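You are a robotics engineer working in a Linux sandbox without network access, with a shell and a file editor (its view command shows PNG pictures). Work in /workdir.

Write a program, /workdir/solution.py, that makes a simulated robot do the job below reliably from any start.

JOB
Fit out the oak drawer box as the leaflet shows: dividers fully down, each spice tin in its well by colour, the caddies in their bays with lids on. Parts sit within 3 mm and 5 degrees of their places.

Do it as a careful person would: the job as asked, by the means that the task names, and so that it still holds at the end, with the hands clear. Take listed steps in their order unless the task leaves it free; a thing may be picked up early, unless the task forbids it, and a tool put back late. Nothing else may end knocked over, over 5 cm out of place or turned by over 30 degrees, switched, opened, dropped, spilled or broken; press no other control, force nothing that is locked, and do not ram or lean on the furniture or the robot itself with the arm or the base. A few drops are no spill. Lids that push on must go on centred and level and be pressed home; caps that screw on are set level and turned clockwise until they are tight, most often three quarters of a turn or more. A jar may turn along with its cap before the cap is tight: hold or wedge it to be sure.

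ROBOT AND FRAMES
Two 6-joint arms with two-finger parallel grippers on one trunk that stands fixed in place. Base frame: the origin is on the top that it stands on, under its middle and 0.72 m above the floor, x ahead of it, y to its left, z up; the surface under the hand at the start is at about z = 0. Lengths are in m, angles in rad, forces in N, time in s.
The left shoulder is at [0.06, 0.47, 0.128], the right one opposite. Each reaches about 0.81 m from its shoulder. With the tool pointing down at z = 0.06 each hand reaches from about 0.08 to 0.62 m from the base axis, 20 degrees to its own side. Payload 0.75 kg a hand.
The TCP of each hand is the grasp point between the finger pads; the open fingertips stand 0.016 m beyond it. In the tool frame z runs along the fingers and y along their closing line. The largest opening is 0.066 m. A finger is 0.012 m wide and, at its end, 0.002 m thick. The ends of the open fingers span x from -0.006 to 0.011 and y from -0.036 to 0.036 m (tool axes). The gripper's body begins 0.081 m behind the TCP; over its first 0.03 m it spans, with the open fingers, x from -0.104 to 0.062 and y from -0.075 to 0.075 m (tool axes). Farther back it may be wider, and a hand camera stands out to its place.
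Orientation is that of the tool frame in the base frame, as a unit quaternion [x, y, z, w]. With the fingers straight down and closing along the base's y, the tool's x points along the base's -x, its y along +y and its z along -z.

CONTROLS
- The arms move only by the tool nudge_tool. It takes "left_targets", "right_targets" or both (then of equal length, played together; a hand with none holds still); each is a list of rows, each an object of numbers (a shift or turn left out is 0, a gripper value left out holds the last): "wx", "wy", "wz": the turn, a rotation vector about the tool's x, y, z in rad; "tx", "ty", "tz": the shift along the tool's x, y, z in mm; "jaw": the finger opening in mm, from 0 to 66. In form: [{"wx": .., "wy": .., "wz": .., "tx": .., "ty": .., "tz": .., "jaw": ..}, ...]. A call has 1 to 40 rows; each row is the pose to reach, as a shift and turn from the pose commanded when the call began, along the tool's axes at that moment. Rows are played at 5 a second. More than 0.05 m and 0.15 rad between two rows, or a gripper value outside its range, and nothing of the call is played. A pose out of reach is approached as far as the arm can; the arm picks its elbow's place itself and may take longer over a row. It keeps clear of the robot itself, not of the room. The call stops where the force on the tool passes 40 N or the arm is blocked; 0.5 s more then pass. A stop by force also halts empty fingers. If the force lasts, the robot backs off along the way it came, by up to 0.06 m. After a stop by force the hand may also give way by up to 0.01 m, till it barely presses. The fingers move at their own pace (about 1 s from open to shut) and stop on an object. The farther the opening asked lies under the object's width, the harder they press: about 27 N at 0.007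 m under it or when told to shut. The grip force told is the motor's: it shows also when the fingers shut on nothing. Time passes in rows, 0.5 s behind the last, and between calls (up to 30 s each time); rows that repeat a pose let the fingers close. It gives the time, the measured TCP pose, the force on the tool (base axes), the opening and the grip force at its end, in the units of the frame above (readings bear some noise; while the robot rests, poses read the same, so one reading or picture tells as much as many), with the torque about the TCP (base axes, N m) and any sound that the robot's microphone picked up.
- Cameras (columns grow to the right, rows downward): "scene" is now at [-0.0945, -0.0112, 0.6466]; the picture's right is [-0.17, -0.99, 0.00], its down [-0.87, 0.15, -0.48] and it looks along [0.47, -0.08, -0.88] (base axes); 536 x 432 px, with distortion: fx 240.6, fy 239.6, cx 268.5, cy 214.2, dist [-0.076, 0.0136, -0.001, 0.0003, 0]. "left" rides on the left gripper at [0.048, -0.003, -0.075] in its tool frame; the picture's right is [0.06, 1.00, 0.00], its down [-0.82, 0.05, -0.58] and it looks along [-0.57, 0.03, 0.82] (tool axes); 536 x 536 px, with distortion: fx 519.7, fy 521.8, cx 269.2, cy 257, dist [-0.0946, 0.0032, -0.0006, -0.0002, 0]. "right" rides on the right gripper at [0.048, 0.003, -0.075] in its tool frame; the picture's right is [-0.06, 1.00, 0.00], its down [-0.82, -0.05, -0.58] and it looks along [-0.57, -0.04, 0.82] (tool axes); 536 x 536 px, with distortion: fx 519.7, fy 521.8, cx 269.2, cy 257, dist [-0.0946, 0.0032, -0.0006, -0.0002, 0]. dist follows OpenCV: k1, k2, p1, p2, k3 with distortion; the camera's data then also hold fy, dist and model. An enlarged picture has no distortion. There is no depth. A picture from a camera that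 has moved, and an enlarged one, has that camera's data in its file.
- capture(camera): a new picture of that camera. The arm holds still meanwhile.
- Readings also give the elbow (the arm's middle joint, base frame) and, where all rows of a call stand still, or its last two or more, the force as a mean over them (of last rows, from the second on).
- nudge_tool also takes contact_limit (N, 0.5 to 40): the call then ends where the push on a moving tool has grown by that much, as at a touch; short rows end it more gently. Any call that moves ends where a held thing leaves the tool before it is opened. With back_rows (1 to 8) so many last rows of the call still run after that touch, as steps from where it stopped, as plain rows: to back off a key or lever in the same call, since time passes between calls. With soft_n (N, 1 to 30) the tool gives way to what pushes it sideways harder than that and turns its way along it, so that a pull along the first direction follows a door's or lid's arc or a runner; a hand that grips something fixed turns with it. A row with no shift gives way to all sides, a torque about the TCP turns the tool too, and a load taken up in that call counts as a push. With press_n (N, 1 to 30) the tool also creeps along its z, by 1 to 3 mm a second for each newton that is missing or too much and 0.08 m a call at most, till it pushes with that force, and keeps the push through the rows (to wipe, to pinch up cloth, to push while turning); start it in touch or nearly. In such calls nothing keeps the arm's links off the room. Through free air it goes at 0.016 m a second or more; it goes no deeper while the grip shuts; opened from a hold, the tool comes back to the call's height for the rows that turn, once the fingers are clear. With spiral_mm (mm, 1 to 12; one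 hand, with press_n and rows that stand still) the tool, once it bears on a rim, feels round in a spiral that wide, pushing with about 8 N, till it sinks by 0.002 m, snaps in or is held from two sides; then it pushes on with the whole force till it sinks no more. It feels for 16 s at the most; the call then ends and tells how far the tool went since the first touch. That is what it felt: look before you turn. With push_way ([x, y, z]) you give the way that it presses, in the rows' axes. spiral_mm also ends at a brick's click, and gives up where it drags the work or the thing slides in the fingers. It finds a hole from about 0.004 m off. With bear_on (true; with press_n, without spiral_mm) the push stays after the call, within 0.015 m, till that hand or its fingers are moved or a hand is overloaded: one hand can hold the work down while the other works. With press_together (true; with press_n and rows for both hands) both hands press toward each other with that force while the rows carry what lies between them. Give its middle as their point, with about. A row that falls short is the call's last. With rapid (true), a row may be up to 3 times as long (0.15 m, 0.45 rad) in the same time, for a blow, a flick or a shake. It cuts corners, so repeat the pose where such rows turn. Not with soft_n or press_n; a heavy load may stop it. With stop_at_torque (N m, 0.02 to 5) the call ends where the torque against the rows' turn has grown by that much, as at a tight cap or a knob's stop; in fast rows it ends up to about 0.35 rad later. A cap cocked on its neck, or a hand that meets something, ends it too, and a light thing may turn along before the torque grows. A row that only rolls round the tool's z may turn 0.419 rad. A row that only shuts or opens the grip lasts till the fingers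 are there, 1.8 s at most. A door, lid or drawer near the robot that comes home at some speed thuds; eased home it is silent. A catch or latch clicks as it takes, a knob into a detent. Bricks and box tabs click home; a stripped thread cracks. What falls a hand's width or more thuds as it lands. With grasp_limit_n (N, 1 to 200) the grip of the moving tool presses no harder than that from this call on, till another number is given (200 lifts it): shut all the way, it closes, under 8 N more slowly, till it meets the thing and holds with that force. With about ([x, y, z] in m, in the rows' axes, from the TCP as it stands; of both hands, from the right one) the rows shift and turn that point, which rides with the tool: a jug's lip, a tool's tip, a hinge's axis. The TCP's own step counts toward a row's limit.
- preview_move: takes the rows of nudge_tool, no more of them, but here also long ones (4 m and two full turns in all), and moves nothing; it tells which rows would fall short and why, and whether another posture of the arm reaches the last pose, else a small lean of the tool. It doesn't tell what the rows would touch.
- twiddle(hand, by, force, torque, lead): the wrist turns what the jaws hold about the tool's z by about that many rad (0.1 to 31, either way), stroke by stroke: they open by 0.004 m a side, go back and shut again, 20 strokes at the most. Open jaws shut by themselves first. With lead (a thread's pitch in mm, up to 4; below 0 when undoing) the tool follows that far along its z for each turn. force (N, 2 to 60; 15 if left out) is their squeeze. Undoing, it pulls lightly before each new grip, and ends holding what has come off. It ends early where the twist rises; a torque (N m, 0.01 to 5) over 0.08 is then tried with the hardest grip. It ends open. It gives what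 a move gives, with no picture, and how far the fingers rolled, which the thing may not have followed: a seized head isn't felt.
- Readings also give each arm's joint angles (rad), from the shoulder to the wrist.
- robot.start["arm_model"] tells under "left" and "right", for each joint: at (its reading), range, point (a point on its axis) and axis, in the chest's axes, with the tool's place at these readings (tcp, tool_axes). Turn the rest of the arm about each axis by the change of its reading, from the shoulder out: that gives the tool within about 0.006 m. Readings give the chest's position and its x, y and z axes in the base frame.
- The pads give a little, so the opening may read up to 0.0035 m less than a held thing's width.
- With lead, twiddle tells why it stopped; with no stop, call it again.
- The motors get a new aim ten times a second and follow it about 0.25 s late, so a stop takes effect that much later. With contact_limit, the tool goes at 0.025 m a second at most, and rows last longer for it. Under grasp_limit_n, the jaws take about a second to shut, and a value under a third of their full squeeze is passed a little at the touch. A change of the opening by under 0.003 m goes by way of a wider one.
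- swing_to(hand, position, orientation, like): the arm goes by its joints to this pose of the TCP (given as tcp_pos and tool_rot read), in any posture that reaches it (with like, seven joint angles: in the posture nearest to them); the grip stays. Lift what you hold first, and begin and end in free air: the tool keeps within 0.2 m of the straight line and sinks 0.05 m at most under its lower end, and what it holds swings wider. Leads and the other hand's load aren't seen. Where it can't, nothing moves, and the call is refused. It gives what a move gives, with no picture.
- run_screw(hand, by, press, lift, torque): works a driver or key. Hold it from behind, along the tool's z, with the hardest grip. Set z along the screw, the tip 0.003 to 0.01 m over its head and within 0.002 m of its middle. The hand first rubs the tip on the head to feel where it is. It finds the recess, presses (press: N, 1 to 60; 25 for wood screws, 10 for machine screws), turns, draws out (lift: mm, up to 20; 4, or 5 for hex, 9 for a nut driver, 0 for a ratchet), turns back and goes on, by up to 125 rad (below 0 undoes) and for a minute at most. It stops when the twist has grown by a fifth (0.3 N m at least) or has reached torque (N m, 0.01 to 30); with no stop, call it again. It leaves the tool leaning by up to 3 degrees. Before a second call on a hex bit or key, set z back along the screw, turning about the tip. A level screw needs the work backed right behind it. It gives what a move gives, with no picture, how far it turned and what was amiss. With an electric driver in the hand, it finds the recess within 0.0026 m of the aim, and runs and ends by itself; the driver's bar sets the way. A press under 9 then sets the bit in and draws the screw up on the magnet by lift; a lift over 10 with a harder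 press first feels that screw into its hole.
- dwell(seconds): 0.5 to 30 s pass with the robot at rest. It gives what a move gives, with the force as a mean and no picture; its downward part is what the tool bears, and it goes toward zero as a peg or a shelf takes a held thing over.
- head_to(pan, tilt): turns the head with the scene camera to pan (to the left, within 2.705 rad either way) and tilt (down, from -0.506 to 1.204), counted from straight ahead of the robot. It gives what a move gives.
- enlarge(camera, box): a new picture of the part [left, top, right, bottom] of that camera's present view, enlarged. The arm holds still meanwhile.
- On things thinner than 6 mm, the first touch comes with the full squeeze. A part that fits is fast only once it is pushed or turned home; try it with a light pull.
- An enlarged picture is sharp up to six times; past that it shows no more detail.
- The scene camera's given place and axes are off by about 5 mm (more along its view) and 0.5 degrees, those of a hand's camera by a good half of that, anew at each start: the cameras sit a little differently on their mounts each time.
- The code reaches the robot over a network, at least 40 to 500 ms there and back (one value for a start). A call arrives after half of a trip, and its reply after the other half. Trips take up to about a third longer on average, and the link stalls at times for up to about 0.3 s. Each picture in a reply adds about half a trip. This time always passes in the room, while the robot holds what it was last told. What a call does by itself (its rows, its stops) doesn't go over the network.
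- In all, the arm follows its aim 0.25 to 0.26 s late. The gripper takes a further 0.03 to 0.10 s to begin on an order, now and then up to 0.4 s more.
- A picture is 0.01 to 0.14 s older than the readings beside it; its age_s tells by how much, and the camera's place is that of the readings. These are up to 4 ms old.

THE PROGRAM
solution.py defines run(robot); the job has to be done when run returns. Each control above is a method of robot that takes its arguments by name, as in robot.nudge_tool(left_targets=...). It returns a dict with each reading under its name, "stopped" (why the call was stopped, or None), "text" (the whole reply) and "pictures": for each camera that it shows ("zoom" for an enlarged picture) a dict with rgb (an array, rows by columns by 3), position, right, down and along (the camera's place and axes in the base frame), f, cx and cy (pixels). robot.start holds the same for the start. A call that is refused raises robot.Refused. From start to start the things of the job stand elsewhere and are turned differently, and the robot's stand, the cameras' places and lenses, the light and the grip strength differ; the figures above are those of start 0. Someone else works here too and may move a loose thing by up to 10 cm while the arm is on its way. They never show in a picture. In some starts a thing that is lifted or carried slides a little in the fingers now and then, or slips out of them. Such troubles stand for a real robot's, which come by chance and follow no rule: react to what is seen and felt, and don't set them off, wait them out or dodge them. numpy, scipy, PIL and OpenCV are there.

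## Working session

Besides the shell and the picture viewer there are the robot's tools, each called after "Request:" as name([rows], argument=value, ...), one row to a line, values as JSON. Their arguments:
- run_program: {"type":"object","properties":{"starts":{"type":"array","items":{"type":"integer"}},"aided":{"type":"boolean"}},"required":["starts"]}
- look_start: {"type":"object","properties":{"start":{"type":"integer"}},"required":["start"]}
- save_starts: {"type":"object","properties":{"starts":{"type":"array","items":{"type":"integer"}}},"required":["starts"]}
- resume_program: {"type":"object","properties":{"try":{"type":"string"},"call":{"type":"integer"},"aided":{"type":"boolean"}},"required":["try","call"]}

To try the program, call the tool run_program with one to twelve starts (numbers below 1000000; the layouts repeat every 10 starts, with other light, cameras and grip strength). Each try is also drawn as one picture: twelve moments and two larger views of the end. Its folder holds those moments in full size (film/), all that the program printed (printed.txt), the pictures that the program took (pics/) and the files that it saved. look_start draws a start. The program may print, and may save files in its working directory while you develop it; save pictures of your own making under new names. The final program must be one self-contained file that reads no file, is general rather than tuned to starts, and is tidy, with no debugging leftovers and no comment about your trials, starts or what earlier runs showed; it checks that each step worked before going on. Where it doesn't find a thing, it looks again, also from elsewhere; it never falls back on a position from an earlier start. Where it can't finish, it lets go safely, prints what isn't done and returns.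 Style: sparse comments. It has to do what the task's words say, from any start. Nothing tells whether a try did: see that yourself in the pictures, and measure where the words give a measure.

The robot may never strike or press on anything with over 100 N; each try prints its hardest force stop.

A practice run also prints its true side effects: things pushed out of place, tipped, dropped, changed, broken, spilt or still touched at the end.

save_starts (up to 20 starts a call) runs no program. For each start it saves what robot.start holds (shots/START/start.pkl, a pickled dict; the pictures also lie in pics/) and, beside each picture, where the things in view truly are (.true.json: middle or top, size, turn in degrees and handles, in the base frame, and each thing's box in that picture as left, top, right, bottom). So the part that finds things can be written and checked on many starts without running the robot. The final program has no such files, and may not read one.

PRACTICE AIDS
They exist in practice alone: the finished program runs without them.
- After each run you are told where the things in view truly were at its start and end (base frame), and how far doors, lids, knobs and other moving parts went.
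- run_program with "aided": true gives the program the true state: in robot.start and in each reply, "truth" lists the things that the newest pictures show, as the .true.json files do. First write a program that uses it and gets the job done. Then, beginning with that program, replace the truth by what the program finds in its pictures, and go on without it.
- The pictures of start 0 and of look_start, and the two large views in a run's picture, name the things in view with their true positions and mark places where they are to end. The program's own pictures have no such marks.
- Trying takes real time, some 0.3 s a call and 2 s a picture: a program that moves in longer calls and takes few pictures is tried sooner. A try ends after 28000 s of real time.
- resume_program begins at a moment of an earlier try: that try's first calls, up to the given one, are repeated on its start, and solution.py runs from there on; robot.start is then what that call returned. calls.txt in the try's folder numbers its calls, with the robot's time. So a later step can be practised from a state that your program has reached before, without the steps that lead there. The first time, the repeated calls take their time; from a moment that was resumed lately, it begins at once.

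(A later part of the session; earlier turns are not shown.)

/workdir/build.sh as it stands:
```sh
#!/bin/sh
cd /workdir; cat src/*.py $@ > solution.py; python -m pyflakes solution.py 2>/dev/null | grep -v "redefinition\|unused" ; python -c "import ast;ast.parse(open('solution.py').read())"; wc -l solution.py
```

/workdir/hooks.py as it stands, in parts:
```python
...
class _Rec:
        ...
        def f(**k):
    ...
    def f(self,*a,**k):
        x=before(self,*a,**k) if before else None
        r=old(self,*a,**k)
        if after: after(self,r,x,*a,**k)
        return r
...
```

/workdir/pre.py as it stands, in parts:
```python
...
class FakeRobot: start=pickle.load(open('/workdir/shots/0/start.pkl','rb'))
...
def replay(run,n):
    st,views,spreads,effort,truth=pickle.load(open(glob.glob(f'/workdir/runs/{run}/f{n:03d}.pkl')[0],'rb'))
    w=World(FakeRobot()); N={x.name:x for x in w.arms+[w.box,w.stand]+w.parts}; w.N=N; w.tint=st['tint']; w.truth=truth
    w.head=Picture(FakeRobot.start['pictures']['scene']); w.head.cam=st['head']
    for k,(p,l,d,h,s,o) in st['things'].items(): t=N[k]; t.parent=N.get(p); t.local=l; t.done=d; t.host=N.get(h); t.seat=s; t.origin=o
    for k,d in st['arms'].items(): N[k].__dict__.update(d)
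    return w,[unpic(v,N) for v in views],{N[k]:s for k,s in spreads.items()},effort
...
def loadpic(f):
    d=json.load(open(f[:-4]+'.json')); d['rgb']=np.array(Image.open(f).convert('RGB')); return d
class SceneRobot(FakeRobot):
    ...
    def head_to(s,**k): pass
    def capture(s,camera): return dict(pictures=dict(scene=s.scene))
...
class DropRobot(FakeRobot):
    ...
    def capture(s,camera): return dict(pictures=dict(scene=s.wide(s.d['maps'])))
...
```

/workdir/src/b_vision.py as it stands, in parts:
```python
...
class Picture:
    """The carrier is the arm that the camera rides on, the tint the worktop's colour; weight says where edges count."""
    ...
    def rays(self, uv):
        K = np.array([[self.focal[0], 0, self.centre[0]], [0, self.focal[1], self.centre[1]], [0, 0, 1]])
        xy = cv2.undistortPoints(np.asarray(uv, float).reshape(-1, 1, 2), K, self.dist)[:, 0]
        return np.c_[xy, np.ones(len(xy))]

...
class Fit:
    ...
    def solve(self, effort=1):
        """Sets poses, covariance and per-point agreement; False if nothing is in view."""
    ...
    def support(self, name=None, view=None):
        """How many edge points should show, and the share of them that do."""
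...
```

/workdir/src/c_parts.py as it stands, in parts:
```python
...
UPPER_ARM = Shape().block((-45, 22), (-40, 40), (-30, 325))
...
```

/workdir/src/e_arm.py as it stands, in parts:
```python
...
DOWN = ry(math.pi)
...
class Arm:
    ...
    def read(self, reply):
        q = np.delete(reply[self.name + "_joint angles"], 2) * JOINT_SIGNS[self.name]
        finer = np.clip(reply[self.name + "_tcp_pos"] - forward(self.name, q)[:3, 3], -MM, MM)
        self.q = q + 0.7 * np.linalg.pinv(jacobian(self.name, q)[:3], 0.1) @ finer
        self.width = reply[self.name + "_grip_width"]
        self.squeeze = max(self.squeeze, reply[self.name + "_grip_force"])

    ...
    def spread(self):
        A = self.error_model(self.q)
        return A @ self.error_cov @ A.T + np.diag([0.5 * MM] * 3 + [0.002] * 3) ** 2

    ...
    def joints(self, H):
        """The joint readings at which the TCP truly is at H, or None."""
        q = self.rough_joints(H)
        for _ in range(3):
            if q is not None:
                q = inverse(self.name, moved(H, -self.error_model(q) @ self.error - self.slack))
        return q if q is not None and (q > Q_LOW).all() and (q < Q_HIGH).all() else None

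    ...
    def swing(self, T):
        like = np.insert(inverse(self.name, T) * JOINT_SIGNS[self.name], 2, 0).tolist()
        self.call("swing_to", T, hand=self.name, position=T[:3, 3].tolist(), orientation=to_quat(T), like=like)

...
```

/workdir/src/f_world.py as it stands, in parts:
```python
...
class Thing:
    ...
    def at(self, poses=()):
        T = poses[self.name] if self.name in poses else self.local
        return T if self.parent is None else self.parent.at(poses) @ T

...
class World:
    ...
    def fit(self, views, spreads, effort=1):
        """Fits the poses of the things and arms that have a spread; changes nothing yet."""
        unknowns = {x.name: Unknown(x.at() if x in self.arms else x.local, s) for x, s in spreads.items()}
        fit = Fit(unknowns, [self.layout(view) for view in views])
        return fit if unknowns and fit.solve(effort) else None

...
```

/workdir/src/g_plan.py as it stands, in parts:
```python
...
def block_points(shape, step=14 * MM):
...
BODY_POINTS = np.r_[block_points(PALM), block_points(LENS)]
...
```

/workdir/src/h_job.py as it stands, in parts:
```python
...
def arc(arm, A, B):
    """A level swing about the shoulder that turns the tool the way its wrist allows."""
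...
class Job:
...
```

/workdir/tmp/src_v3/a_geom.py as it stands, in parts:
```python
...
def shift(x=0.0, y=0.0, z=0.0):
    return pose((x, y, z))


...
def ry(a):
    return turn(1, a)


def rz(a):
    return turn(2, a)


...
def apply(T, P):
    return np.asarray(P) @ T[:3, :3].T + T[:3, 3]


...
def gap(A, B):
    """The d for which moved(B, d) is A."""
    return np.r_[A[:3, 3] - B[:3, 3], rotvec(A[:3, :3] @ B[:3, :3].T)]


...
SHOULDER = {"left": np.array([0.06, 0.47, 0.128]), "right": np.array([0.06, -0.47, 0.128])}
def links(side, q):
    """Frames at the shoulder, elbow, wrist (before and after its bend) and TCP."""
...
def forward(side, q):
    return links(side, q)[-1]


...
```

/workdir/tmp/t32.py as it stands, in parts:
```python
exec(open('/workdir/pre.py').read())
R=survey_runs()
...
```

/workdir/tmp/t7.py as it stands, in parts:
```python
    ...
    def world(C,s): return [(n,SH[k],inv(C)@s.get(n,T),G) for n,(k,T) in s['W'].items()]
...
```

View /workdir/tmp/a.png

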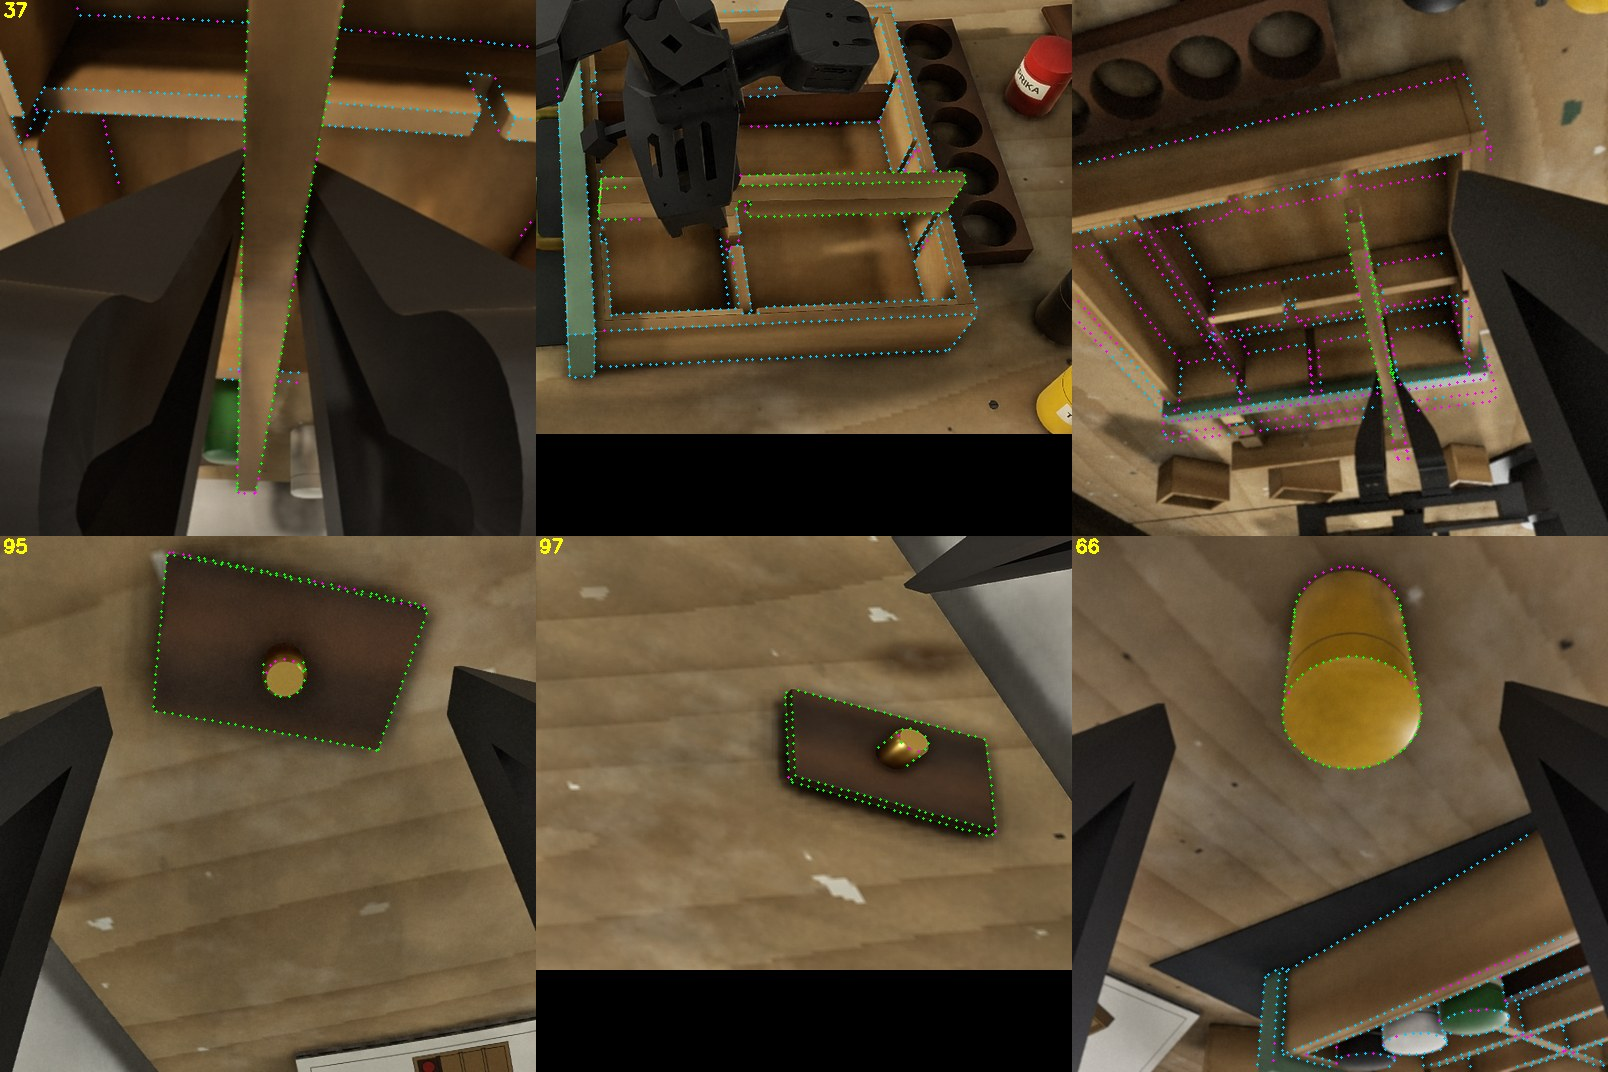

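```bash
cd /workdir && export OMP_NUM_THREADS=1 && cat > tmp/t33.py <<'E'
exec(open('/workdir/pre.py').read())
w,views,spreads,effort=replay('022_start74',28)
a=w.N['right']; print(np.sqrt(np.diag(a.spread()))*[1e3,1e3,1e3,57,57,57])
for k,e in((1,2),(1,8),(4,4),(4,8),(9,8),(16,8),(16,16)):
    t0=time.time(); f=w.fit(views[2:],{a:a.spread()*k},e); d=gap(f.poses['right'],a.at()); print(k,e,(d*[1e3,1e3,1e3,57,57,57]).round(1),f.support(),round(time.time()-t0,1))
w,views,spreads,effort=replay('022_start59',66)
a=w.N['right']; print('q',a.q.round(2),[ (T[:3,3]*1e3).round() for T in links('right',a.q)])
t=w.N['yellow tin']; print((t.at()[:3,3]*1e3).round(), a.at().round(2))
E
python tmp/t33.py; ls runs/022_start59/pics | sed -n '135,150p'
```

```text
[10.44  9.42  6.55  2.27  2.62  2.47]
1 2 [-0.3 -1.3  3.2  0.7 -0.7  0.1] (418, 0.8516746411483254) 0.2
1 8 [-0.3 -1.3  3.1  0.7 -0.7  0.1] (418, 0.8636363636363636) 0.2
4 4 [-0.3 -1.3  3.2  0.7 -0.6  0.1] (418, 0.861244019138756) 0.2
4 8 [-0.4 -1.3  3.2  0.7 -0.7  0.1] (418, 0.8516746411483254) 0.2
9 8 [-0.5 -1.3  3.2  0.7 -0.7  0.1] (418, 0.8516746411483254) 0.2
16 8 [-0.5 -1.3  3.1  0.7 -0.7  0.1] (418, 0.8516746411483254) 0.2
16 16 [-0.3 -1.3  3.2  0.7 -0.7  0.1] (418, 0.861244019138756) 0.3
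q [ 0.53 -0.63  2.52  0.14  1.12 -0.49] [array([  60., -470.,  128.]), array([ -50., -534.,  406.]), array([ 196., -391.,  312.]), array([ 196., -391.,  312.]), array([ 206., -355.,  115.])]
[ 217. -332.    0.] [[-0.5  -0.86  0.1   0.21]
 [-0.84  0.51  0.16 -0.36]
 [-0.18 -0.01 -0.98  0.12]
 [ 0.    0.    0.    1.  ]]
178_zoom.json
178_zoom.png
185_zoom.json
185_zoom.png
186_zoom.json
186_zoom.png
187_zoom.json
187_zoom.png
188_scene.json
188_scene.png
191_left.json
191_left.png
198_left.json
198_left.png
199_zoom.json
199_zoom.png
```

View /workdir/runs/022_start59/film/06_502s.png

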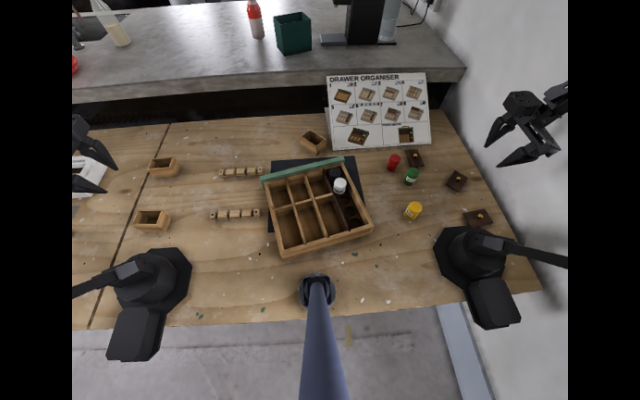

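```bash
cd /workdir && cat > tmp/look.py <<'E'


def run(robot):
    job=Job(robot)
    for arm in job.world.arms: arm.swing(shift(.3, math.copysign(.3, SHOULDER[arm.name][1]), 0.26) @ DOWN)
    for pan in (-1.6,1.6):
        robot.head_to(pan=pan,tilt=0.45); robot.capture(camera='scene')
E
./build.sh tmp/look.py
```

```text
2219 solution.py
```

Request:
run_program(starts=[0,1,2,3,4,5,6,7,8,9], aided=true)

```text
start 0: the program ran to its end; ended at 11 s after 6 calls; force stops 0; side effects: none; picture: runs/023_start0/film.png
truly, at the start (base frame, m): oak drawer box middle [0.354, -0.122, 0.039], turned -89.0 degrees; dark grooved divider middle [0.355, 0.095, 0.026], turned -90.0 degrees; twin slot divider middle [0.355, 0.135, 0.026], turned 0.0 degrees; cross divider middle [0.355, 0.215, 0.026], turned -90.0 degrees; cross divider middle [0.355, 0.175, 0.026], turned -90.0 degrees; dark spice rack middle [0.357, -0.325, 0.011], turned -93.0 degrees; red paprika tin middle [0.45, -0.404, 0.03], turned 2.0 degrees; yellow turmeric tin middle [0.333, -0.6, 0.03], turned -66.0 degrees; green oregano tin middle [0.296, -0.406, 0.03], turned -74.0 degrees; white salt tin middle [0.341, -0.494, 0.03], turned -102.0 degrees; black pepper tin middle [0.17, -0.37, 0.03], turned 48.0 degrees; oak caddy middle [0.242, 0.369, 0.027], turned -13.0 degrees; caddy lid middle [0.444, -0.494, 0.013], turned -30.0 degrees; oak caddy middle [0.566, 0.234, 0.027], turned 29.0 degrees; caddy lid middle [0.464, -0.672, 0.013], turned -179.0 degrees; oak caddy middle [0.537, 0.418, 0.027], turned 115.0 degrees
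truly, at the end (base frame, m): oak drawer box middle [0.354, -0.122, 0.039], turned -89.0 degrees; dark grooved divider middle [0.355, 0.095, 0.026], turned -90.0 degrees; twin slot divider middle [0.355, 0.135, 0.026], turned 0.0 degrees; cross divider middle [0.355, 0.215, 0.026], turned -90.0 degrees; cross divider middle [0.355, 0.175, 0.026], turned -90.0 degrees; dark spice rack middle [0.357, -0.325, 0.011], turned -93.0 degrees; red paprika tin middle [0.45, -0.404, 0.03], turned 2.0 degrees; green oregano tin middle [0.296, -0.406, 0.03], turned -74.0 degrees; white salt tin middle [0.341, -0.494, 0.03], turned -102.0 degrees; oak caddy middle [0.242, 0.369, 0.027], turned -13.0 degrees; caddy lid middle [0.444, -0.494, 0.013], turned -30.0 degrees; oak caddy middle [0.566, 0.234, 0.027], turned 29.0 degrees; oak caddy middle [0.537, 0.418, 0.027], turned 115.0 degrees; oak drawer leaflet middle [0.676, -0.454, 0.089], turned -92.0 degrees

start 1: the program ran to its end; ended at 9 s after 6 calls; force stops 0; side effects: none; picture: runs/023_start1/film.png
truly, at the start (base frame, m): oak drawer box middle [0.271, -0.119, 0.039], turned -96.0 degrees; dark grooved divider middle [0.355, 0.095, 0.026], turned -90.0 degrees; twin slot divider middle [0.355, 0.135, 0.026], turned 0.0 degrees; cross divider middle [0.355, 0.215, 0.026], turned -90.0 degrees; cross divider middle [0.355, 0.175, 0.026], turned -90.0 degrees; dark spice rack middle [0.306, -0.348, 0.011], turned -89.0 degrees; red paprika tin middle [0.486, -0.405, 0.03], turned -108.0 degrees; yellow turmeric tin middle [0.238, -0.501, 0.03], turned 2.0 degrees; green oregano tin middle [0.412, -0.439, 0.03], turned -97.0 degrees; white salt tin middle [0.335, -0.496, 0.03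], turned -2.0 degrees; black pepper tin middle [0.274, -0.438, 0.03], turned -89.0 degrees; oak caddy middle [0.375, 0.451, 0.027], turned -73.0 degrees; caddy lid middle [0.441, -0.51, 0.013], turned -92.0 degrees; oak caddy middle [0.445, 0.344, 0.027], turned 125.0 degrees; caddy lid middle [0.381, -0.612, 0.013], turned -108.0 degrees; oak caddy middle [0.258, 0.414, 0.027], turned 14.0 degrees
truly, at the end (base frame, m): oak drawer box middle [0.271, -0.119, 0.039], turned -96.0 degrees; dark spice rack middle [0.306, -0.348, 0.011], turned -89.0 degrees; red paprika tin middle [0.486, -0.405, 0.03], turned -108.0 degrees; green oregano tin middle [0.412, -0.439, 0.03], turned -97.0 degrees; white salt tin middle [0.335, -0.496, 0.03], turned -2.0 degrees; black pepper tin middle [0.274, -0.438, 0.03], turned -89.0 degrees; oak caddy middle [0.375, 0.451, 0.027], turned -73.0 degrees; caddy lid middle [0.441, -0.51, 0.013], turned -92.0 degrees; oak caddy middle [0.445, 0.344, 0.027], turned 125.0 degrees; oak caddy middle [0.258, 0.414, 0.027], turned 14.0 degrees

start 2: the program ran to its end; ended at 10 s after 6 calls; force stops 0; side effects: none; picture: runs/023_start2/film.png
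truly, at the start (base frame, m): oak drawer box middle [0.306, -0.014, 0.039], turned -87.0 degrees; dark grooved divider middle [0.355, 0.195, 0.026], turned -90.0 degrees; twin slot divider middle [0.355, 0.235, 0.026], turned 0.0 degrees; cross divider middle [0.355, 0.315, 0.026], turned -90.0 degrees; cross divider middle [0.355, 0.275, 0.026], turned -90.0 degrees; dark spice rack middle [0.323, -0.23, 0.011], turned -86.0 degrees; red paprika tin middle [0.457, -0.334, 0.03], turned -89.0 degrees; yellow turmeric tin middle [0.201, -0.401, 0.03], turned -61.0 degrees; green oregano tin middle [0.323, -0.321, 0.03], turned 0.0 degrees; white salt tin middle [0.313, -0.425, 0.03], turned -40.0 degrees; black pepper tin middle [0.141, -0.246, 0.03], turned 84.0 degrees; oak caddy middle [0.361, 0.409, 0.027], turned -59.0 degrees; caddy lid middle [0.424, -0.44, 0.013], turned -94.0 degrees; oak caddy middle [0.573, 0.256, 0.027], turned 166.0 degrees; caddy lid middle [0.35, -0.563, 0.013], turned -54.0 degrees; oak caddy middle [0.468, 0.433, 0.027], turned -167.0 degrees
truly, at the end (base frame, m): oak drawer box middle [0.306, -0.014, 0.039], turned -87.0 degrees; dark grooved divider middle [0.355, 0.195, 0.026], turned -90.0 degrees; twin slot divider middle [0.355, 0.235, 0.026], turned 0.0 degrees; cross divider middle [0.355, 0.315, 0.026], turned -90.0 degrees; cross divider middle [0.355, 0.275, 0.026], turned -90.0 degrees; dark spice rack middle [0.323, -0.23, 0.011], turned -86.0 degrees; red paprika tin middle [0.457, -0.334, 0.03], turned -89.0 degrees; green oregano tin middle [0.323, -0.321, 0.03], turned 0.0 degrees; white salt tin middle [0.313, -0.425, 0.03], turned -40.0 degrees; oak caddy middle [0.361, 0.409, 0.027], turned -59.0 degrees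; caddy lid middle [0.424, -0.44, 0.013], turned -94.0 degrees; oak caddy middle [0.573, 0.256, 0.027], turned 166.0 degrees; oak caddy middle [0.468, 0.433, 0.027], turned -167.0 degrees; oak drawer leaflet middle [0.669, -0.329, 0.089], turned -89.0 degrees

start 3: the program ran to its end; ended at 10 s after 6 calls; force stops 0; side effects: none; picture: runs/023_start3/film.png
truly, at the start (base frame, m): oak drawer box middle [0.342, -0.032, 0.039], turned -92.0 degrees; dark grooved divider middle [0.355, 0.195, 0.026], turned -90.0 degrees; twin slot divider middle [0.355, 0.235, 0.026], turned 0.0 degrees; cross divider middle [0.355, 0.315, 0.026], turned -90.0 degrees; cross divider middle [0.355, 0.275, 0.026], turned -90.0 degrees; dark spice rack middle [0.342, -0.234, 0.011], turned -90.0 degrees; red paprika tin middle [0.477, -0.386, 0.03], turned -110.0 degrees; yellow turmeric tin middle [0.228, -0.407, 0.03], turned 118.0 degrees; green oregano tin middle [0.407, -0.343, 0.03], turned 69.0 degrees; white salt tin middle [0.385, -0.441, 0.03], turned 127.0 degrees; black pepper tin middle [0.309, -0.345, 0.03], turned -121.0 degrees; oak caddy middle [0.349, 0.391, 0.027], turned 137.0 degrees; caddy lid middle [0.466, -0.478, 0.013], turned 168.0 degrees; oak caddy middle [0.235, 0.513, 0.027], turned 178.0 degrees; caddy lid middle [0.484, -0.584, 0.013], turned 87.0 degrees; oak caddy middle [0.393, 0.53, 0.027], turned -166.0 degrees
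truly, at the end (base frame, m): oak drawer box middle [0.342, -0.032, 0.039], turned -92.0 degrees; dark grooved divider middle [0.355, 0.195, 0.026], turned -90.0 degrees; twin slot divider middle [0.355, 0.235, 0.026], turned 0.0 degrees; dark spice rack middle [0.342, -0.234, 0.011], turned -90.0 degrees; red paprika tin middle [0.477, -0.386, 0.03], turned -110.0 degrees; yellow turmeric tin middle [0.228, -0.407, 0.03], turned 118.0 degrees; green oregano tin middle [0.407, -0.343, 0.03], turned 69.0 degrees; white salt tin middle [0.385, -0.441, 0.03], turned 127.0 degrees; black pepper tin middle [0.309, -0.345, 0.03], turned -121.0 degrees; oak caddy middle [0.349, 0.391, 0.027], turned 137.0 degrees; oak caddy middle [0.235, 0.513, 0.027], turned 178.0 degrees; oak caddy middle [0.393, 0.53, 0.027], turned -166.0 degrees; oak drawer leaflet middle [0.679, -0.32, 0.089], turned -90.0 degrees

start 4: the program ran to its end; ended at 9 s after 6 calls; force stops 0; side effects: none; picture: runs/023_start4/film.png
truly, at the start (base frame, m): oak drawer box middle [0.314, -0.133, 0.039], turned -1.0 degrees; dark grooved divider middle [0.355, 0.095, 0.026], turned -90.0 degrees; twin slot divider middle [0.355, 0.135, 0.026], turned 0.0 degrees; cross divider middle [0.355, 0.215, 0.026], turned -90.0 degrees; cross divider middle [0.355, 0.175, 0.026], turned -90.0 degrees; dark spice rack middle [0.355, -0.335, 0.011], turned -90.0 degrees; red paprika tin middle [0.394, -0.416, 0.03], turned -173.0 degrees; yellow turmeric tin middle [0.117, -0.355, 0.03], turned -90.0 degrees; green oregano tin middle [0.228, -0.444, 0.03], turned 81.0 degrees; white salt tin middle [0.302, -0.556, 0.03], turned 68.0 degrees; black pepper tin middle [0.187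, -0.376, 0.03], turned -43.0 degrees; oak caddy middle [0.56, 0.291, 0.027], turned -136.0 degrees; caddy lid middle [0.448, -0.486, 0.013], turned -86.0 degrees; oak caddy middle [0.406, 0.321, 0.027], turned 55.0 degrees; caddy lid middle [0.438, -0.621, 0.013], turned -91.0 degrees; oak caddy middle [0.203, 0.381, 0.027], turned 146.0 degrees
truly, at the end (base frame, m): oak drawer box middle [0.314, -0.133, 0.039], turned -1.0 degrees; dark spice rack middle [0.355, -0.335, 0.011], turned -90.0 degrees; red paprika tin middle [0.394, -0.416, 0.03], turned -173.0 degrees; caddy lid middle [0.448, -0.486, 0.013], turned -86.0 degrees; oak caddy middle [0.406, 0.321, 0.027], turned 55.0 degrees; oak caddy middle [0.203, 0.381, 0.027], turned 146.0 degrees; oak drawer leaflet middle [0.686, -0.431, 0.089], turned -90.0 degrees

start 5: the program ran to its end; ended at 11 s after 6 calls; force stops 0; side effects: none; picture: runs/023_start5/film.png
truly, at the start (base frame, m): oak drawer box middle [0.302, -0.105, 0.039], turned -170.0 degrees; dark grooved divider middle [0.355, 0.095, 0.026], turned -90.0 degrees; twin slot divider middle [0.355, 0.135, 0.026], turned 0.0 degrees; cross divider middle [0.355, 0.215, 0.026], turned -90.0 degrees; cross divider middle [0.355, 0.175, 0.026], turned -90.0 degrees; dark spice rack middle [0.35, -0.344, 0.011], turned -93.0 degrees; red paprika tin middle [0.468, -0.417, 0.03], turned -93.0 degrees; yellow turmeric tin middle [0.266, -0.548, 0.03], turned 158.0 degrees; green oregano tin middle [0.374, -0.424, 0.03], turned -86.0 degrees; white salt tin middle [0.301, -0.459, 0.03], turned 88.0 degrees; black pepper tin middle [0.102, -0.349, 0.03], turned 144.0 degrees; oak caddy middle [0.53, 0.43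, 0.027], turned 40.0 degrees; caddy lid middle [0.424, -0.513, 0.013], turned -82.0 degrees; oak caddy middle [0.491, 0.308, 0.027], turned -68.0 degrees; caddy lid middle [0.458, -0.629, 0.013], turned 165.0 degrees; oak caddy middle [0.219, 0.342, 0.027], turned 70.0 degrees
truly, at the end (base frame, m): oak drawer box middle [0.302, -0.105, 0.039], turned -170.0 degrees; dark grooved divider middle [0.355, 0.095, 0.026], turned -90.0 degrees; twin slot divider middle [0.355, 0.135, 0.026], turned 0.0 degrees; cross divider middle [0.355, 0.215, 0.026], turned -90.0 degrees; cross divider middle [0.355, 0.175, 0.026], turned -90.0 degrees; dark spice rack middle [0.35, -0.344, 0.011], turned -93.0 degrees; red paprika tin middle [0.468, -0.417, 0.03], turned -93.0 degrees; green oregano tin middle [0.374, -0.424, 0.03], turned -86.0 degrees; white salt tin middle [0.301, -0.459, 0.03], turned 88.0 degrees; oak caddy middle [0.53, 0.43, 0.027], turned 40.0 degrees; caddy lid middle [0.424, -0.513, 0.013], turned -82.0 degrees; oak caddy middle [0.219, 0.342, 0.027], turned 70.0 degrees; oak drawer leaflet middle [0.676, -0.417, 0.089], turned -89.0 degrees

start 6: the program ran to its end; ended at 9 s after 6 calls; force stops 0; side effects: none; picture: runs/023_start6/film.png
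truly, at the start (base frame, m): oak drawer box middle [0.265, -0.12, 0.039], turned -90.0 degrees; dark grooved divider middle [0.255, 0.095, 0.026], turned -90.0 degrees; twin slot divider middle [0.255, 0.135, 0.026], turned 0.0 degrees; cross divider middle [0.255, 0.215, 0.026], turned -90.0 degrees; cross divider middle [0.255, 0.175, 0.026], turned -90.0 degrees; dark spice rack middle [0.18, -0.324, 0.011], turned -94.0 degrees; red paprika tin middle [0.368, -0.344, 0.03], turned -88.0 degrees; yellow turmeric tin middle [0.191, -0.516, 0.03], turned 123.0 degrees; green oregano tin middle [0.21, -0.42, 0.03], turned 9.0 degrees; white salt tin middle [0.273, -0.557, 0.03], turned 149.0 degrees; black pepper tin middle [0.018, -0.315, 0.03], turned 109.0 degrees; oak caddy middle [0.059, 0.246, 0.027], turned -118.0 degrees; caddy lid middle [0.305, -0.436, 0.013], turned -59.0 degrees; oak caddy middle [0.44, 0.315, 0.027], turned -66.0 degrees; caddy lid middle [0.37, -0.608, 0.013], turned -158.0 degrees; oak caddy middle [0.27, 0.29, 0.027], turned 119.0 degrees
truly, at the end (base frame, m): oak drawer box middle [0.265, -0.12, 0.039], turned -90.0 degrees; dark spice rack middle [0.18, -0.324, 0.011], turned -94.0 degrees; red paprika tin middle [0.368, -0.344, 0.03], turned -88.0 degrees; caddy lid middle [0.305, -0.436, 0.013], turned -59.0 degrees; oak caddy middle [0.44, 0.315, 0.027], turned -66.0 degrees; oak caddy middle [0.27, 0.29, 0.027], turned 119.0 degrees; oak drawer leaflet middle [0.58, -0.426, 0.089], turned -90.0 degrees

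start 7: the program ran to its end; ended at 9 s after 6 calls; force stops 0; side effects: none; picture: runs/023_start7/film.png
truly, at the start (base frame, m): oak drawer box middle [0.337, -0.098, 0.039], turned -92.0 degrees; dark grooved divider middle [0.355, 0.095, 0.026], turned -90.0 degrees; twin slot divider middle [0.355, 0.135, 0.026], turned 0.0 degrees; cross divider middle [0.355, 0.215, 0.026], turned -90.0 degrees; cross divider middle [0.355, 0.175, 0.026], turned -90.0 degrees; dark spice rack middle [0.299, -0.311, 0.012], turned -88.0 degrees; red paprika tin middle [0.46, -0.352, 0.03], turned -119.0 degrees; yellow turmeric tin middle [0.217, -0.517, 0.03], turned -23.0 degrees; green oregano tin middle [0.386, -0.387, 0.03], turned -72.0 degrees; white salt tin middle [0.358, -0.478, 0.03], turned -145.0 degrees; black pepper tin middle [0.289, -0.492, 0.03], turned 109.0 degrees; oak caddy middle [0.288, 0.284, 0.027], turned -103.0 degrees; caddy lid middle [0.467, -0.48, 0.013], turned -74.0 degrees; caddy lid middle [0.316, -0.63, 0.013], turned -168.0 degrees; oak caddy middle [0.309, 0.445, 0.027], turned 31.0 degrees; caddy lid middle [0.216, -0.687, 0.013], turned -87.0 degrees
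truly, at the end (base frame, m): oak drawer box middle [0.337, -0.098, 0.039], turned -92.0 degrees; dark grooved divider middle [0.355, 0.095, 0.026], turned -90.0 degrees; twin slot divider middle [0.355, 0.135, 0.026], turned 0.0 degrees; cross divider middle [0.355, 0.175, 0.026], turned -90.0 degrees; dark spice rack middle [0.299, -0.311, 0.012], turned -88.0 degrees; red paprika tin middle [0.46, -0.352, 0.03], turned -119.0 degrees; green oregano tin middle [0.386, -0.387, 0.03], turned -72.0 degrees; white salt tin middle [0.358, -0.478, 0.03], turned -145.0 degrees; caddy lid middle [0.467, -0.48, 0.013], turned -74.0 degrees; oak caddy middle [0.309, 0.445, 0.027], turned 31.0 degrees; oak drawer leaflet middle [0.683, -0.396, 0.089], turned -90.0 degrees

start 8: the program ran to its end; ended at 9 s after 6 calls; force stops 0; side effects: none; picture: runs/023_start8/film.png
truly, at the start (base frame, m): oak drawer box middle [0.35, -0.123, 0.039], turned 174.0 degrees; dark grooved divider middle [0.355, 0.095, 0.026], turned -90.0 degrees; twin slot divider middle [0.355, 0.135, 0.026], turned 0.0 degrees; cross divider middle [0.355, 0.215, 0.026], turned -90.0 degrees; cross divider middle [0.355, 0.175, 0.026], turned -90.0 degrees; dark spice rack middle [0.347, -0.35, 0.011], turned -88.0 degrees; red paprika tin middle [0.443, -0.422, 0.03], turned -104.0 degrees; yellow turmeric tin middle [0.162, -0.36, 0.03], turned -43.0 degrees; green oregano tin middle [0.368, -0.456, 0.03], turned -85.0 degrees; white salt tin middle [0.327, -0.565, 0.03], turned 139.0 degrees; black pepper tin middle [0.249, -0.481, 0.03], turned 9.0 degrees; oak caddy middle [0.085, 0.297, 0.027], turned 6.0 degrees; caddy lid middle [0.424, -0.549, 0.013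], turned 158.0 degrees; oak caddy middle [0.597, 0.25, 0.027], turned 44.0 degrees; caddy lid middle [0.452, -0.672, 0.013], turned 155.0 degrees; oak caddy middle [0.455, 0.315, 0.027], turned 5.0 degrees
truly, at the end (base frame, m): oak drawer box middle [0.35, -0.123, 0.039], turned 174.0 degrees; dark grooved divider middle [0.355, 0.095, 0.026], turned -90.0 degrees; twin slot divider middle [0.355, 0.135, 0.026], turned 0.0 degrees; cross divider middle [0.355, 0.215, 0.026], turned -90.0 degrees; cross divider middle [0.355, 0.175, 0.026], turned -90.0 degrees; dark spice rack middle [0.347, -0.35, 0.011], turned -88.0 degrees; red paprika tin middle [0.443, -0.422, 0.03], turned -104.0 degrees; green oregano tin middle [0.368, -0.456, 0.03], turned -85.0 degrees; caddy lid middle [0.424, -0.549, 0.013], turned 158.0 degrees; oak caddy middle [0.597, 0.25, 0.027], turned 44.0 degrees; oak caddy middle [0.455, 0.315, 0.027], turned 5.0 degrees; oak drawer leaflet middle [0.681, -0.406, 0.089], turned -91.0 degrees

start 9: the program ran to its end; ended at 11 s after 6 calls; force stops 0; side effects: none; picture: runs/023_start9/film.png
truly, at the start (base frame, m): oak drawer box middle [0.282, -0.008, 0.039], turned -77.0 degrees; dark grooved divider middle [0.355, 0.195, 0.026], turned -90.0 degrees; twin slot divider middle [0.355, 0.235, 0.026], turned 0.0 degrees; cross divider middle [0.355, 0.315, 0.026], turned -90.0 degrees; cross divider middle [0.355, 0.275, 0.026], turned -90.0 degrees; dark spice rack middle [0.231, -0.243, 0.011], turned -87.0 degrees; red paprika tin middle [0.427, -0.317, 0.03], turned 14.0 degrees; yellow turmeric tin middle [0.221, -0.328, 0.03], turned 180.0 degrees; green oregano tin middle [0.359, -0.364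, 0.03], turned -95.0 degrees; white salt tin middle [0.259, -0.402, 0.03], turned -87.0 degrees; black pepper tin middle [0.281, -0.329, 0.03], turned -92.0 degrees; oak caddy middle [0.479, 0.551, 0.027], turned 1.0 degrees; caddy lid middle [0.466, -0.419, 0.013], turned -89.0 degrees; oak caddy middle [0.558, -0.025, 0.027], turned -46.0 degrees; caddy lid middle [0.343, -0.547, 0.013], turned -137.0 degrees; oak caddy middle [0.251, 0.523, 0.027], turned 177.0 degrees
truly, at the end (base frame, m): oak drawer box middle [0.282, -0.008, 0.039], turned -77.0 degrees; dark grooved divider middle [0.355, 0.195, 0.026], turned -90.0 degrees; twin slot divider middle [0.355, 0.235, 0.026], turned 0.0 degrees; dark spice rack middle [0.231, -0.243, 0.011], turned -87.0 degrees; red paprika tin middle [0.427, -0.317, 0.03], turned 14.0 degrees; green oregano tin middle [0.359, -0.364, 0.03], turned -95.0 degrees; black pepper tin middle [0.281, -0.329, 0.03], turned -92.0 degrees; oak caddy middle [0.479, 0.551, 0.027], turned 1.0 degrees; caddy lid middle [0.466, -0.419, 0.013], turned -89.0 degrees; oak caddy middle [0.558, -0.025, 0.027], turned -46.0 degrees; oak caddy middle [0.251, 0.523, 0.027], turned 177.0 degrees; oak drawer leaflet middle [0.68, -0.307, 0.089], turned -88.0 degrees
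```

```bash
cd /workdir && ./build.sh hooks.py && ls runs/023_start9/pics && python - <<'E'
import cv2,numpy as np,glob,json
ims=[]
for s in range(10):
    fs=[f for f in sorted(glob.glob(f'runs/023_start{s}/pics/*scene.png')) if json.load(open(f[:-4]+'.json'))['along'][1]<-.6]
    im=cv2.resize(cv2.imread(fs[-1]),None,fx=.6,fy=.6); cv2.putText(im,str(s),(5,20),0,.7,(0,255,255),2); ims.append(im)
cv2.imwrite('tmp/a.png',np.vstack([np.hstack(ims[:5]),np.hstack(ims[5:])]))
E
```

```text
2308 solution.py
000_left.json
000_left.png
000_right.json
000_right.png
000_scene.json
000_scene.png
005_scene.json
005_scene.png
007_scene.json
007_scene.png
```

View /workdir/tmp/a.png

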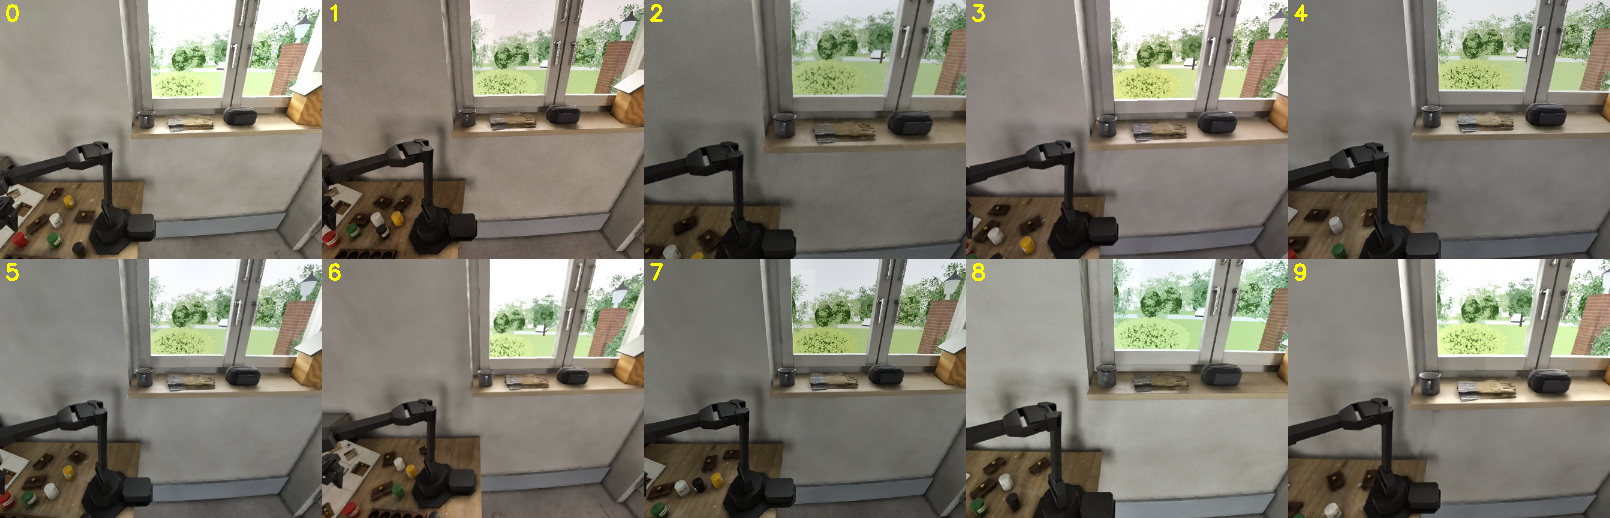

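```bash
cd /workdir && python - <<'E'
import cv2,numpy as np
ims=[cv2.resize(cv2.imread(f'runs/023_start{s}/pics/005_scene.png')[150:400,60:420],None,fx=2.2,fy=2.2,interpolation=cv2.INTER_CUBIC) for s in (9,6)]
cv2.imwrite('tmp/a.png',np.hstack(ims))
E
```

```text
(no output)
```

View /workdir/tmp/a.png

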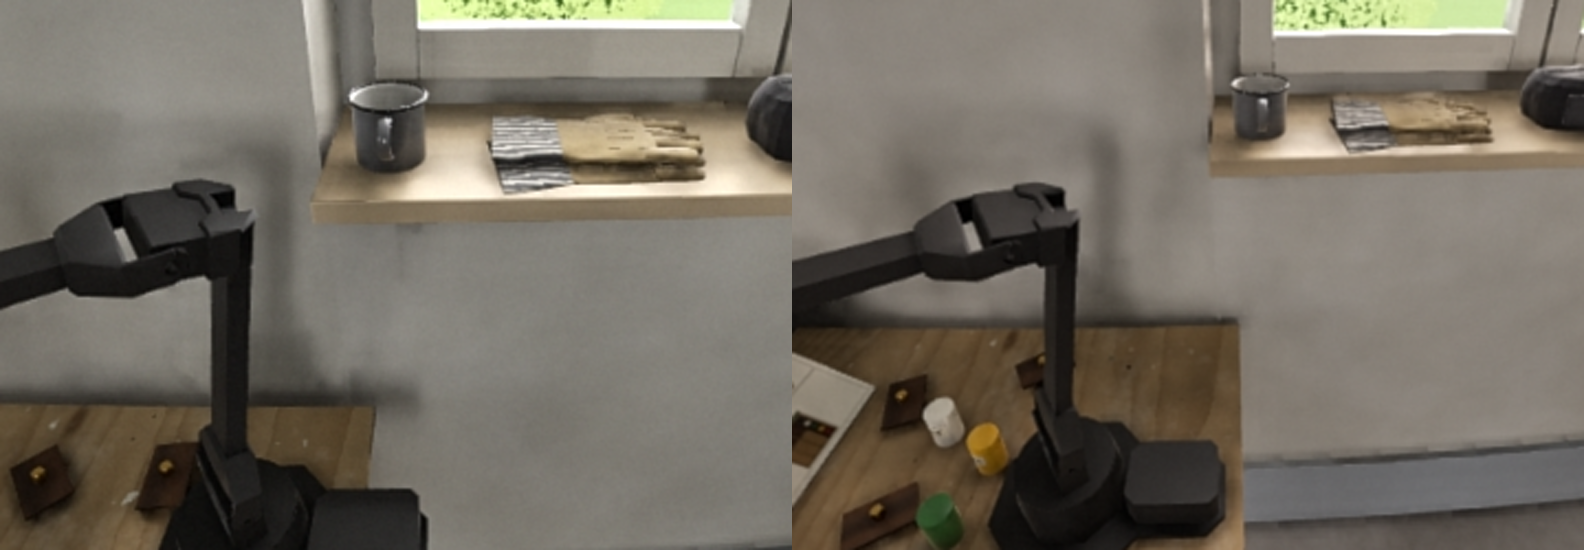

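```bash
cd /workdir && export OMP_NUM_THREADS=1 && cat > tmp/t34.py <<'E'
exec(open('/workdir/pre.py').read())
P={s:Picture(loadpic(f'runs/023_start{s}/pics/005_scene.png')) for s in (9,6)}
def ray(s,u,v):
    p=P[s]; d=p.cam[:3,:3]@p.rays([(u/2.2+60,v/2.2+150)])[0]; return p.cam[:3,3]+((.1,.1,0) if s==6 else 0),d/np.linalg.norm(d)
for n,a,b in(('sill corner',(312,202),(419,163)),('sill low',(313,223),(419,178)),('bench',(375,407),(446,322)),('mug handle',(386,125),(470,106))):
    A=np.zeros((3,3));B=np.zeros(3)
    for o,d in (ray(9,*a),ray(6,*b)): M=np.eye(3)-np.outer(d,d); A+=M; B+=M@o
    print(n,(np.linalg.solve(A,B)*1e3).round())
o,d=ray(9,375,407); print('bench z0',((o-d*o[2]/d[2])*1e3).round())
for y in(-.55,-.58,-.6,-.63,-.66):
    o,d=ray(9,312,202); print('corner at y',y,((o+d*(y-o[1])/d[1])*1e3).round())
w,views,spreads,effort=replay('022_start59',66)
a=w.N['right']; j=Job(FakeRobot()); j.world=w; j.box=w.box
B=a.at(); p=np.array([0.24,-.47,.27]); A=shift(*p)@rz(math.atan2(*(w.box.at()[:3,3]-p)[1::-1]))@DOWN@ry(-.35)
for H in [A]+arc(a,A,B):
    q=a.joints(H); up=links('right',q)[0]; E=apply(up,block_points(UPPER_ARM)); e=E[(E[:,0]+E[:,1]).argmin()]
    print((H[:3,3]*1e3).round(),q.round(2),(links('right',q)[1][:3,3]*1e3).round(),(e*1e3).round())
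E
python tmp/t34.py
```

```text
sill corner [ -25. -629.  363.]
sill low [ -24. -624.  341.]
bench [ -62. -670.    1.]
mug handle [-101. -697.  422.]
bench z0 [ -62. -671.   -0.]
corner at y -0.55 [ -44. -550.  418.]
corner at y -0.58 [ -36. -580.  400.]
corner at y -0.6 [ -31. -600.  388.]
corner at y -0.63 [ -23. -630.  369.]
corner at y -0.66 [ -15. -660.  351.]
[ 240. -470.  270.] [-0.35 -0.52  1.96  0.39  1.84 -1.78] [ -32. -436.  418.] [ -92. -456.  421.]
[ 243. -461.  260.] [-0.3  -0.53  2.    0.39  1.78 -1.71] [ -37. -440.  416.] [ -95. -464.  420.]
[ 246. -448.  247.] [-0.22 -0.55  2.05  0.38  1.7  -1.61] [ -43. -447.  415.] [-100. -475.  417.]
[ 248. -434.  231.] [-0.13 -0.57  2.11  0.36  1.62 -1.48] [ -50. -456.  413.] [-103. -489.  415.]
[ 248. -418.  212.] [-0.02 -0.58  2.18  0.33  1.52 -1.34] [ -55. -467.  411.] [-105. -506.  412.]
[ 244. -403.  193.] [ 0.09 -0.6   2.25  0.3   1.42 -1.18] [ -59. -481.  409.] [-104. -525.  409.]
[ 238. -389.  173.] [ 0.2  -0.61  2.32  0.26  1.34 -1.01] [ -61. -494.  408.] [-101. -543.  407.]
[ 229. -378.  154.] [ 0.3  -0.62  2.38  0.23  1.26 -0.85] [ -60. -508.  407.] [ -95. -560.  406.]
[ 220. -369.  138.] [ 0.4  -0.62  2.44  0.19  1.2  -0.71] [ -57. -519.  406.] [ -87. -575.  405.]
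[ 212. -363.  125.] [ 0.47 -0.63  2.48  0.17  1.15 -0.58] [ -54. -528.  406.] [ -79. -586.  405.]
[ 205. -360.  115.] [ 0.53 -0.63  2.52  0.14  1.12 -0.49] [ -50. -534.  406.] [ -72. -593.  405.]
```

```bash
cd /workdir && export OMP_NUM_THREADS=1 && grep -h "STOPPED" runs/*/log.txt | grep -v "left the tool" | cut -c1-140 | sed 's/^ *[0-9]* //; s/row [0-9]*//' | sort | uniq -c; grep -l "was blocked" runs/*/log.txt; cat > tmp/t35.py <<'E'
exec(open('/workdir/pre.py').read())
for r in sorted(glob.glob('/workdir/runs/0[12]*')):
    if int(r.split('/')[-1][:3])<18: continue
    best=[]; hb=0
    for f in sorted(glob.glob(r+'/f*.pkl')):
        q=pickle.load(open(f,'rb'))[0]['arms']['right']['q']
        back = 0.025 * math.cos(q[1]) - 0.32 * math.sin(q[1])
        best.append((round(.47+back*math.sin(q[0])+.04*abs(math.cos(q[0])),3),round(.06-back*math.cos(q[0]),3),round(q[0],2),round(q[1],2)))
        hb=max(hb,-apply(forward('right',q),BODY_POINTS)[:,1].min())
    if best: print(r[-11:],[tuple(map(float,b)) for b in sorted(set(best))[::-1][:3]],'hand %.3f'%hb)
E
python tmp/t35.py; python - <<'E'
import cv2,numpy as np
cv2.imwrite('/workdir/tmp/a.png',np.hstack([cv2.imread(f'/workdir/runs/023_start{s}/pics/007_scene.png') for s in (0,6,9)]))
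E
```

```text
      2 STOPPED stopped in  (right hand): the arm was blocked (upper arm on something outside); the commanded pose is now the measured on
      1 STOPPED stopped in  (right hand): the force on the tool passed its limit at 45 N (the readings are from after the stop); the comma
      1 STOPPED time_s: 488.1
      1 STOPPED time_s: 563.0
runs/022_start59/log.txt
019_start41 [(0.622, -0.007, 1.11, -0.41), (0.598, 0.069, 1.65, -0.32), (0.574, -0.06, 0.53, -0.37)] hand 0.699
019_start43 [(0.612, -0.1, 0.6, -0.57), (0.571, -0.064, 0.49, -0.37), (0.564, -0.082, 0.38, -0.42)] hand 0.606
019_start44 [(0.64, -0.009, 1.15, -0.47), (0.604, -0.026, 0.91, -0.37), (0.591, 0.043, 1.43, -0.29)] hand 0.688
019_start48 [(0.641, -0.08, 0.8, -0.6), (0.548, 0.02, 0.93, -0.13), (0.535, 0.005, 0.5, -0.12)] hand 0.755
020_start50 [(0.632, -0.078, 0.77, -0.56), (0.581, -0.004, 0.94, -0.27), (0.565, 0.046, 1.41, -0.21)] hand 0.738
020_start52 [(0.597, -0.107, 0.5, -0.56), (0.576, 0.03, 1.27, -0.24), (0.528, 0.029, 0.74, -0.05)] hand 0.598
020_start55 [(0.657, 0.012, 1.31, -0.53), (0.639, 0.011, 1.27, -0.46), (0.606, -0.088, 0.61, -0.52)] hand 0.724
020_start56 [(0.634, -0.067, 0.82, -0.54), (0.622, -0.006, 1.11, -0.41), (0.604, 0.094, 1.84, -0.33)] hand 0.732
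020_start57 [(0.57, 0.009, 0.99, -0.22), (0.551, 0.05, 1.44, -0.16), (0.55, -0.013, 0.57, -0.19)] hand 0.772
020_start59 [(0.535, 0.04, 1.18, -0.09), (0.534, 0.024, 0.77, -0.08), (0.508, 0.06, 1.58, -0.04)] hand 0.592
021_start60 [(0.633, -0.079, 0.77, -0.57), (0.576, -0.001, 0.93, -0.25), (0.56, 0.045, 1.4, -0.19)] hand 0.661
021_start62 [(0.549, -0.014, 0.54, -0.19), (0.534, -0.072, 0.18, -0.35), (0.521, 0.037, 0.74, -0.02)] hand 0.633
021_start63 [(0.553, -0.035, 0.46, -0.26), (0.525, 0.03, 0.64, -0.04), (0.523, 0.114, -0.25, 0.25)] hand 0.658
021_start64 [(0.606, -0.026, 0.91, -0.38), (0.592, 0.044, 1.44, -0.3), (0.553, -0.062, 0.36, -0.34)] hand 0.627
021_start65 [(0.641, 0.009, 1.26, -0.47), (0.57, 0.013, 1.04, -0.21), (0.551, -0.013, 0.58, -0.2)] hand 0.702
021_start66 [(0.619, -0.0, 1.14, -0.39), (0.595, 0.072, 1.67, -0.31), (0.584, -0.151, 0.35, -0.7)] hand 0.676
021_start68 [(0.548, 0.019, 0.92, -0.13), (0.535, 0.004, 0.49, -0.12), (0.53, 0.048, 1.33, -0.08)] hand 0.636
021_start69 [(0.565, -0.042, 0.53, -0.3), (0.559, -0.104, 0.3, -0.49), (0.528, 0.03, 0.79, -0.06)] hand 0.621
022_start55 [(0.639, 0.012, 1.28, -0.46), (0.565, 0.016, 1.04, -0.19), (0.549, -0.009, 0.59, -0.18)] hand 0.723
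022_start59 [(0.609, -0.12, 0.53, -0.63), (0.574, -0.143, 0.31, -0.65), (0.564, -0.001, 0.83, -0.21)] hand 0.690
022_start71 [(0.617, -0.003, 1.12, -0.39), (0.593, 0.069, 1.65, -0.3), (0.574, -0.055, 0.55, -0.35)] hand 0.758
022_start73 [(0.613, -0.1, 0.6, -0.57), (0.572, -0.064, 0.49, -0.37), (0.564, -0.082, 0.38, -0.42)] hand 0.677
022_start74 [(0.636, -0.02, 1.07, -0.47), (0.611, -0.029, 0.92, -0.4), (0.597, 0.045, 1.45, -0.31)] hand 0.695
022_start78 [(0.605, -0.044, 0.8, -0.41), (0.553, 0.016, 0.93, -0.15), (0.548, 0.142, -0.47, 0.37)] hand 0.754
```

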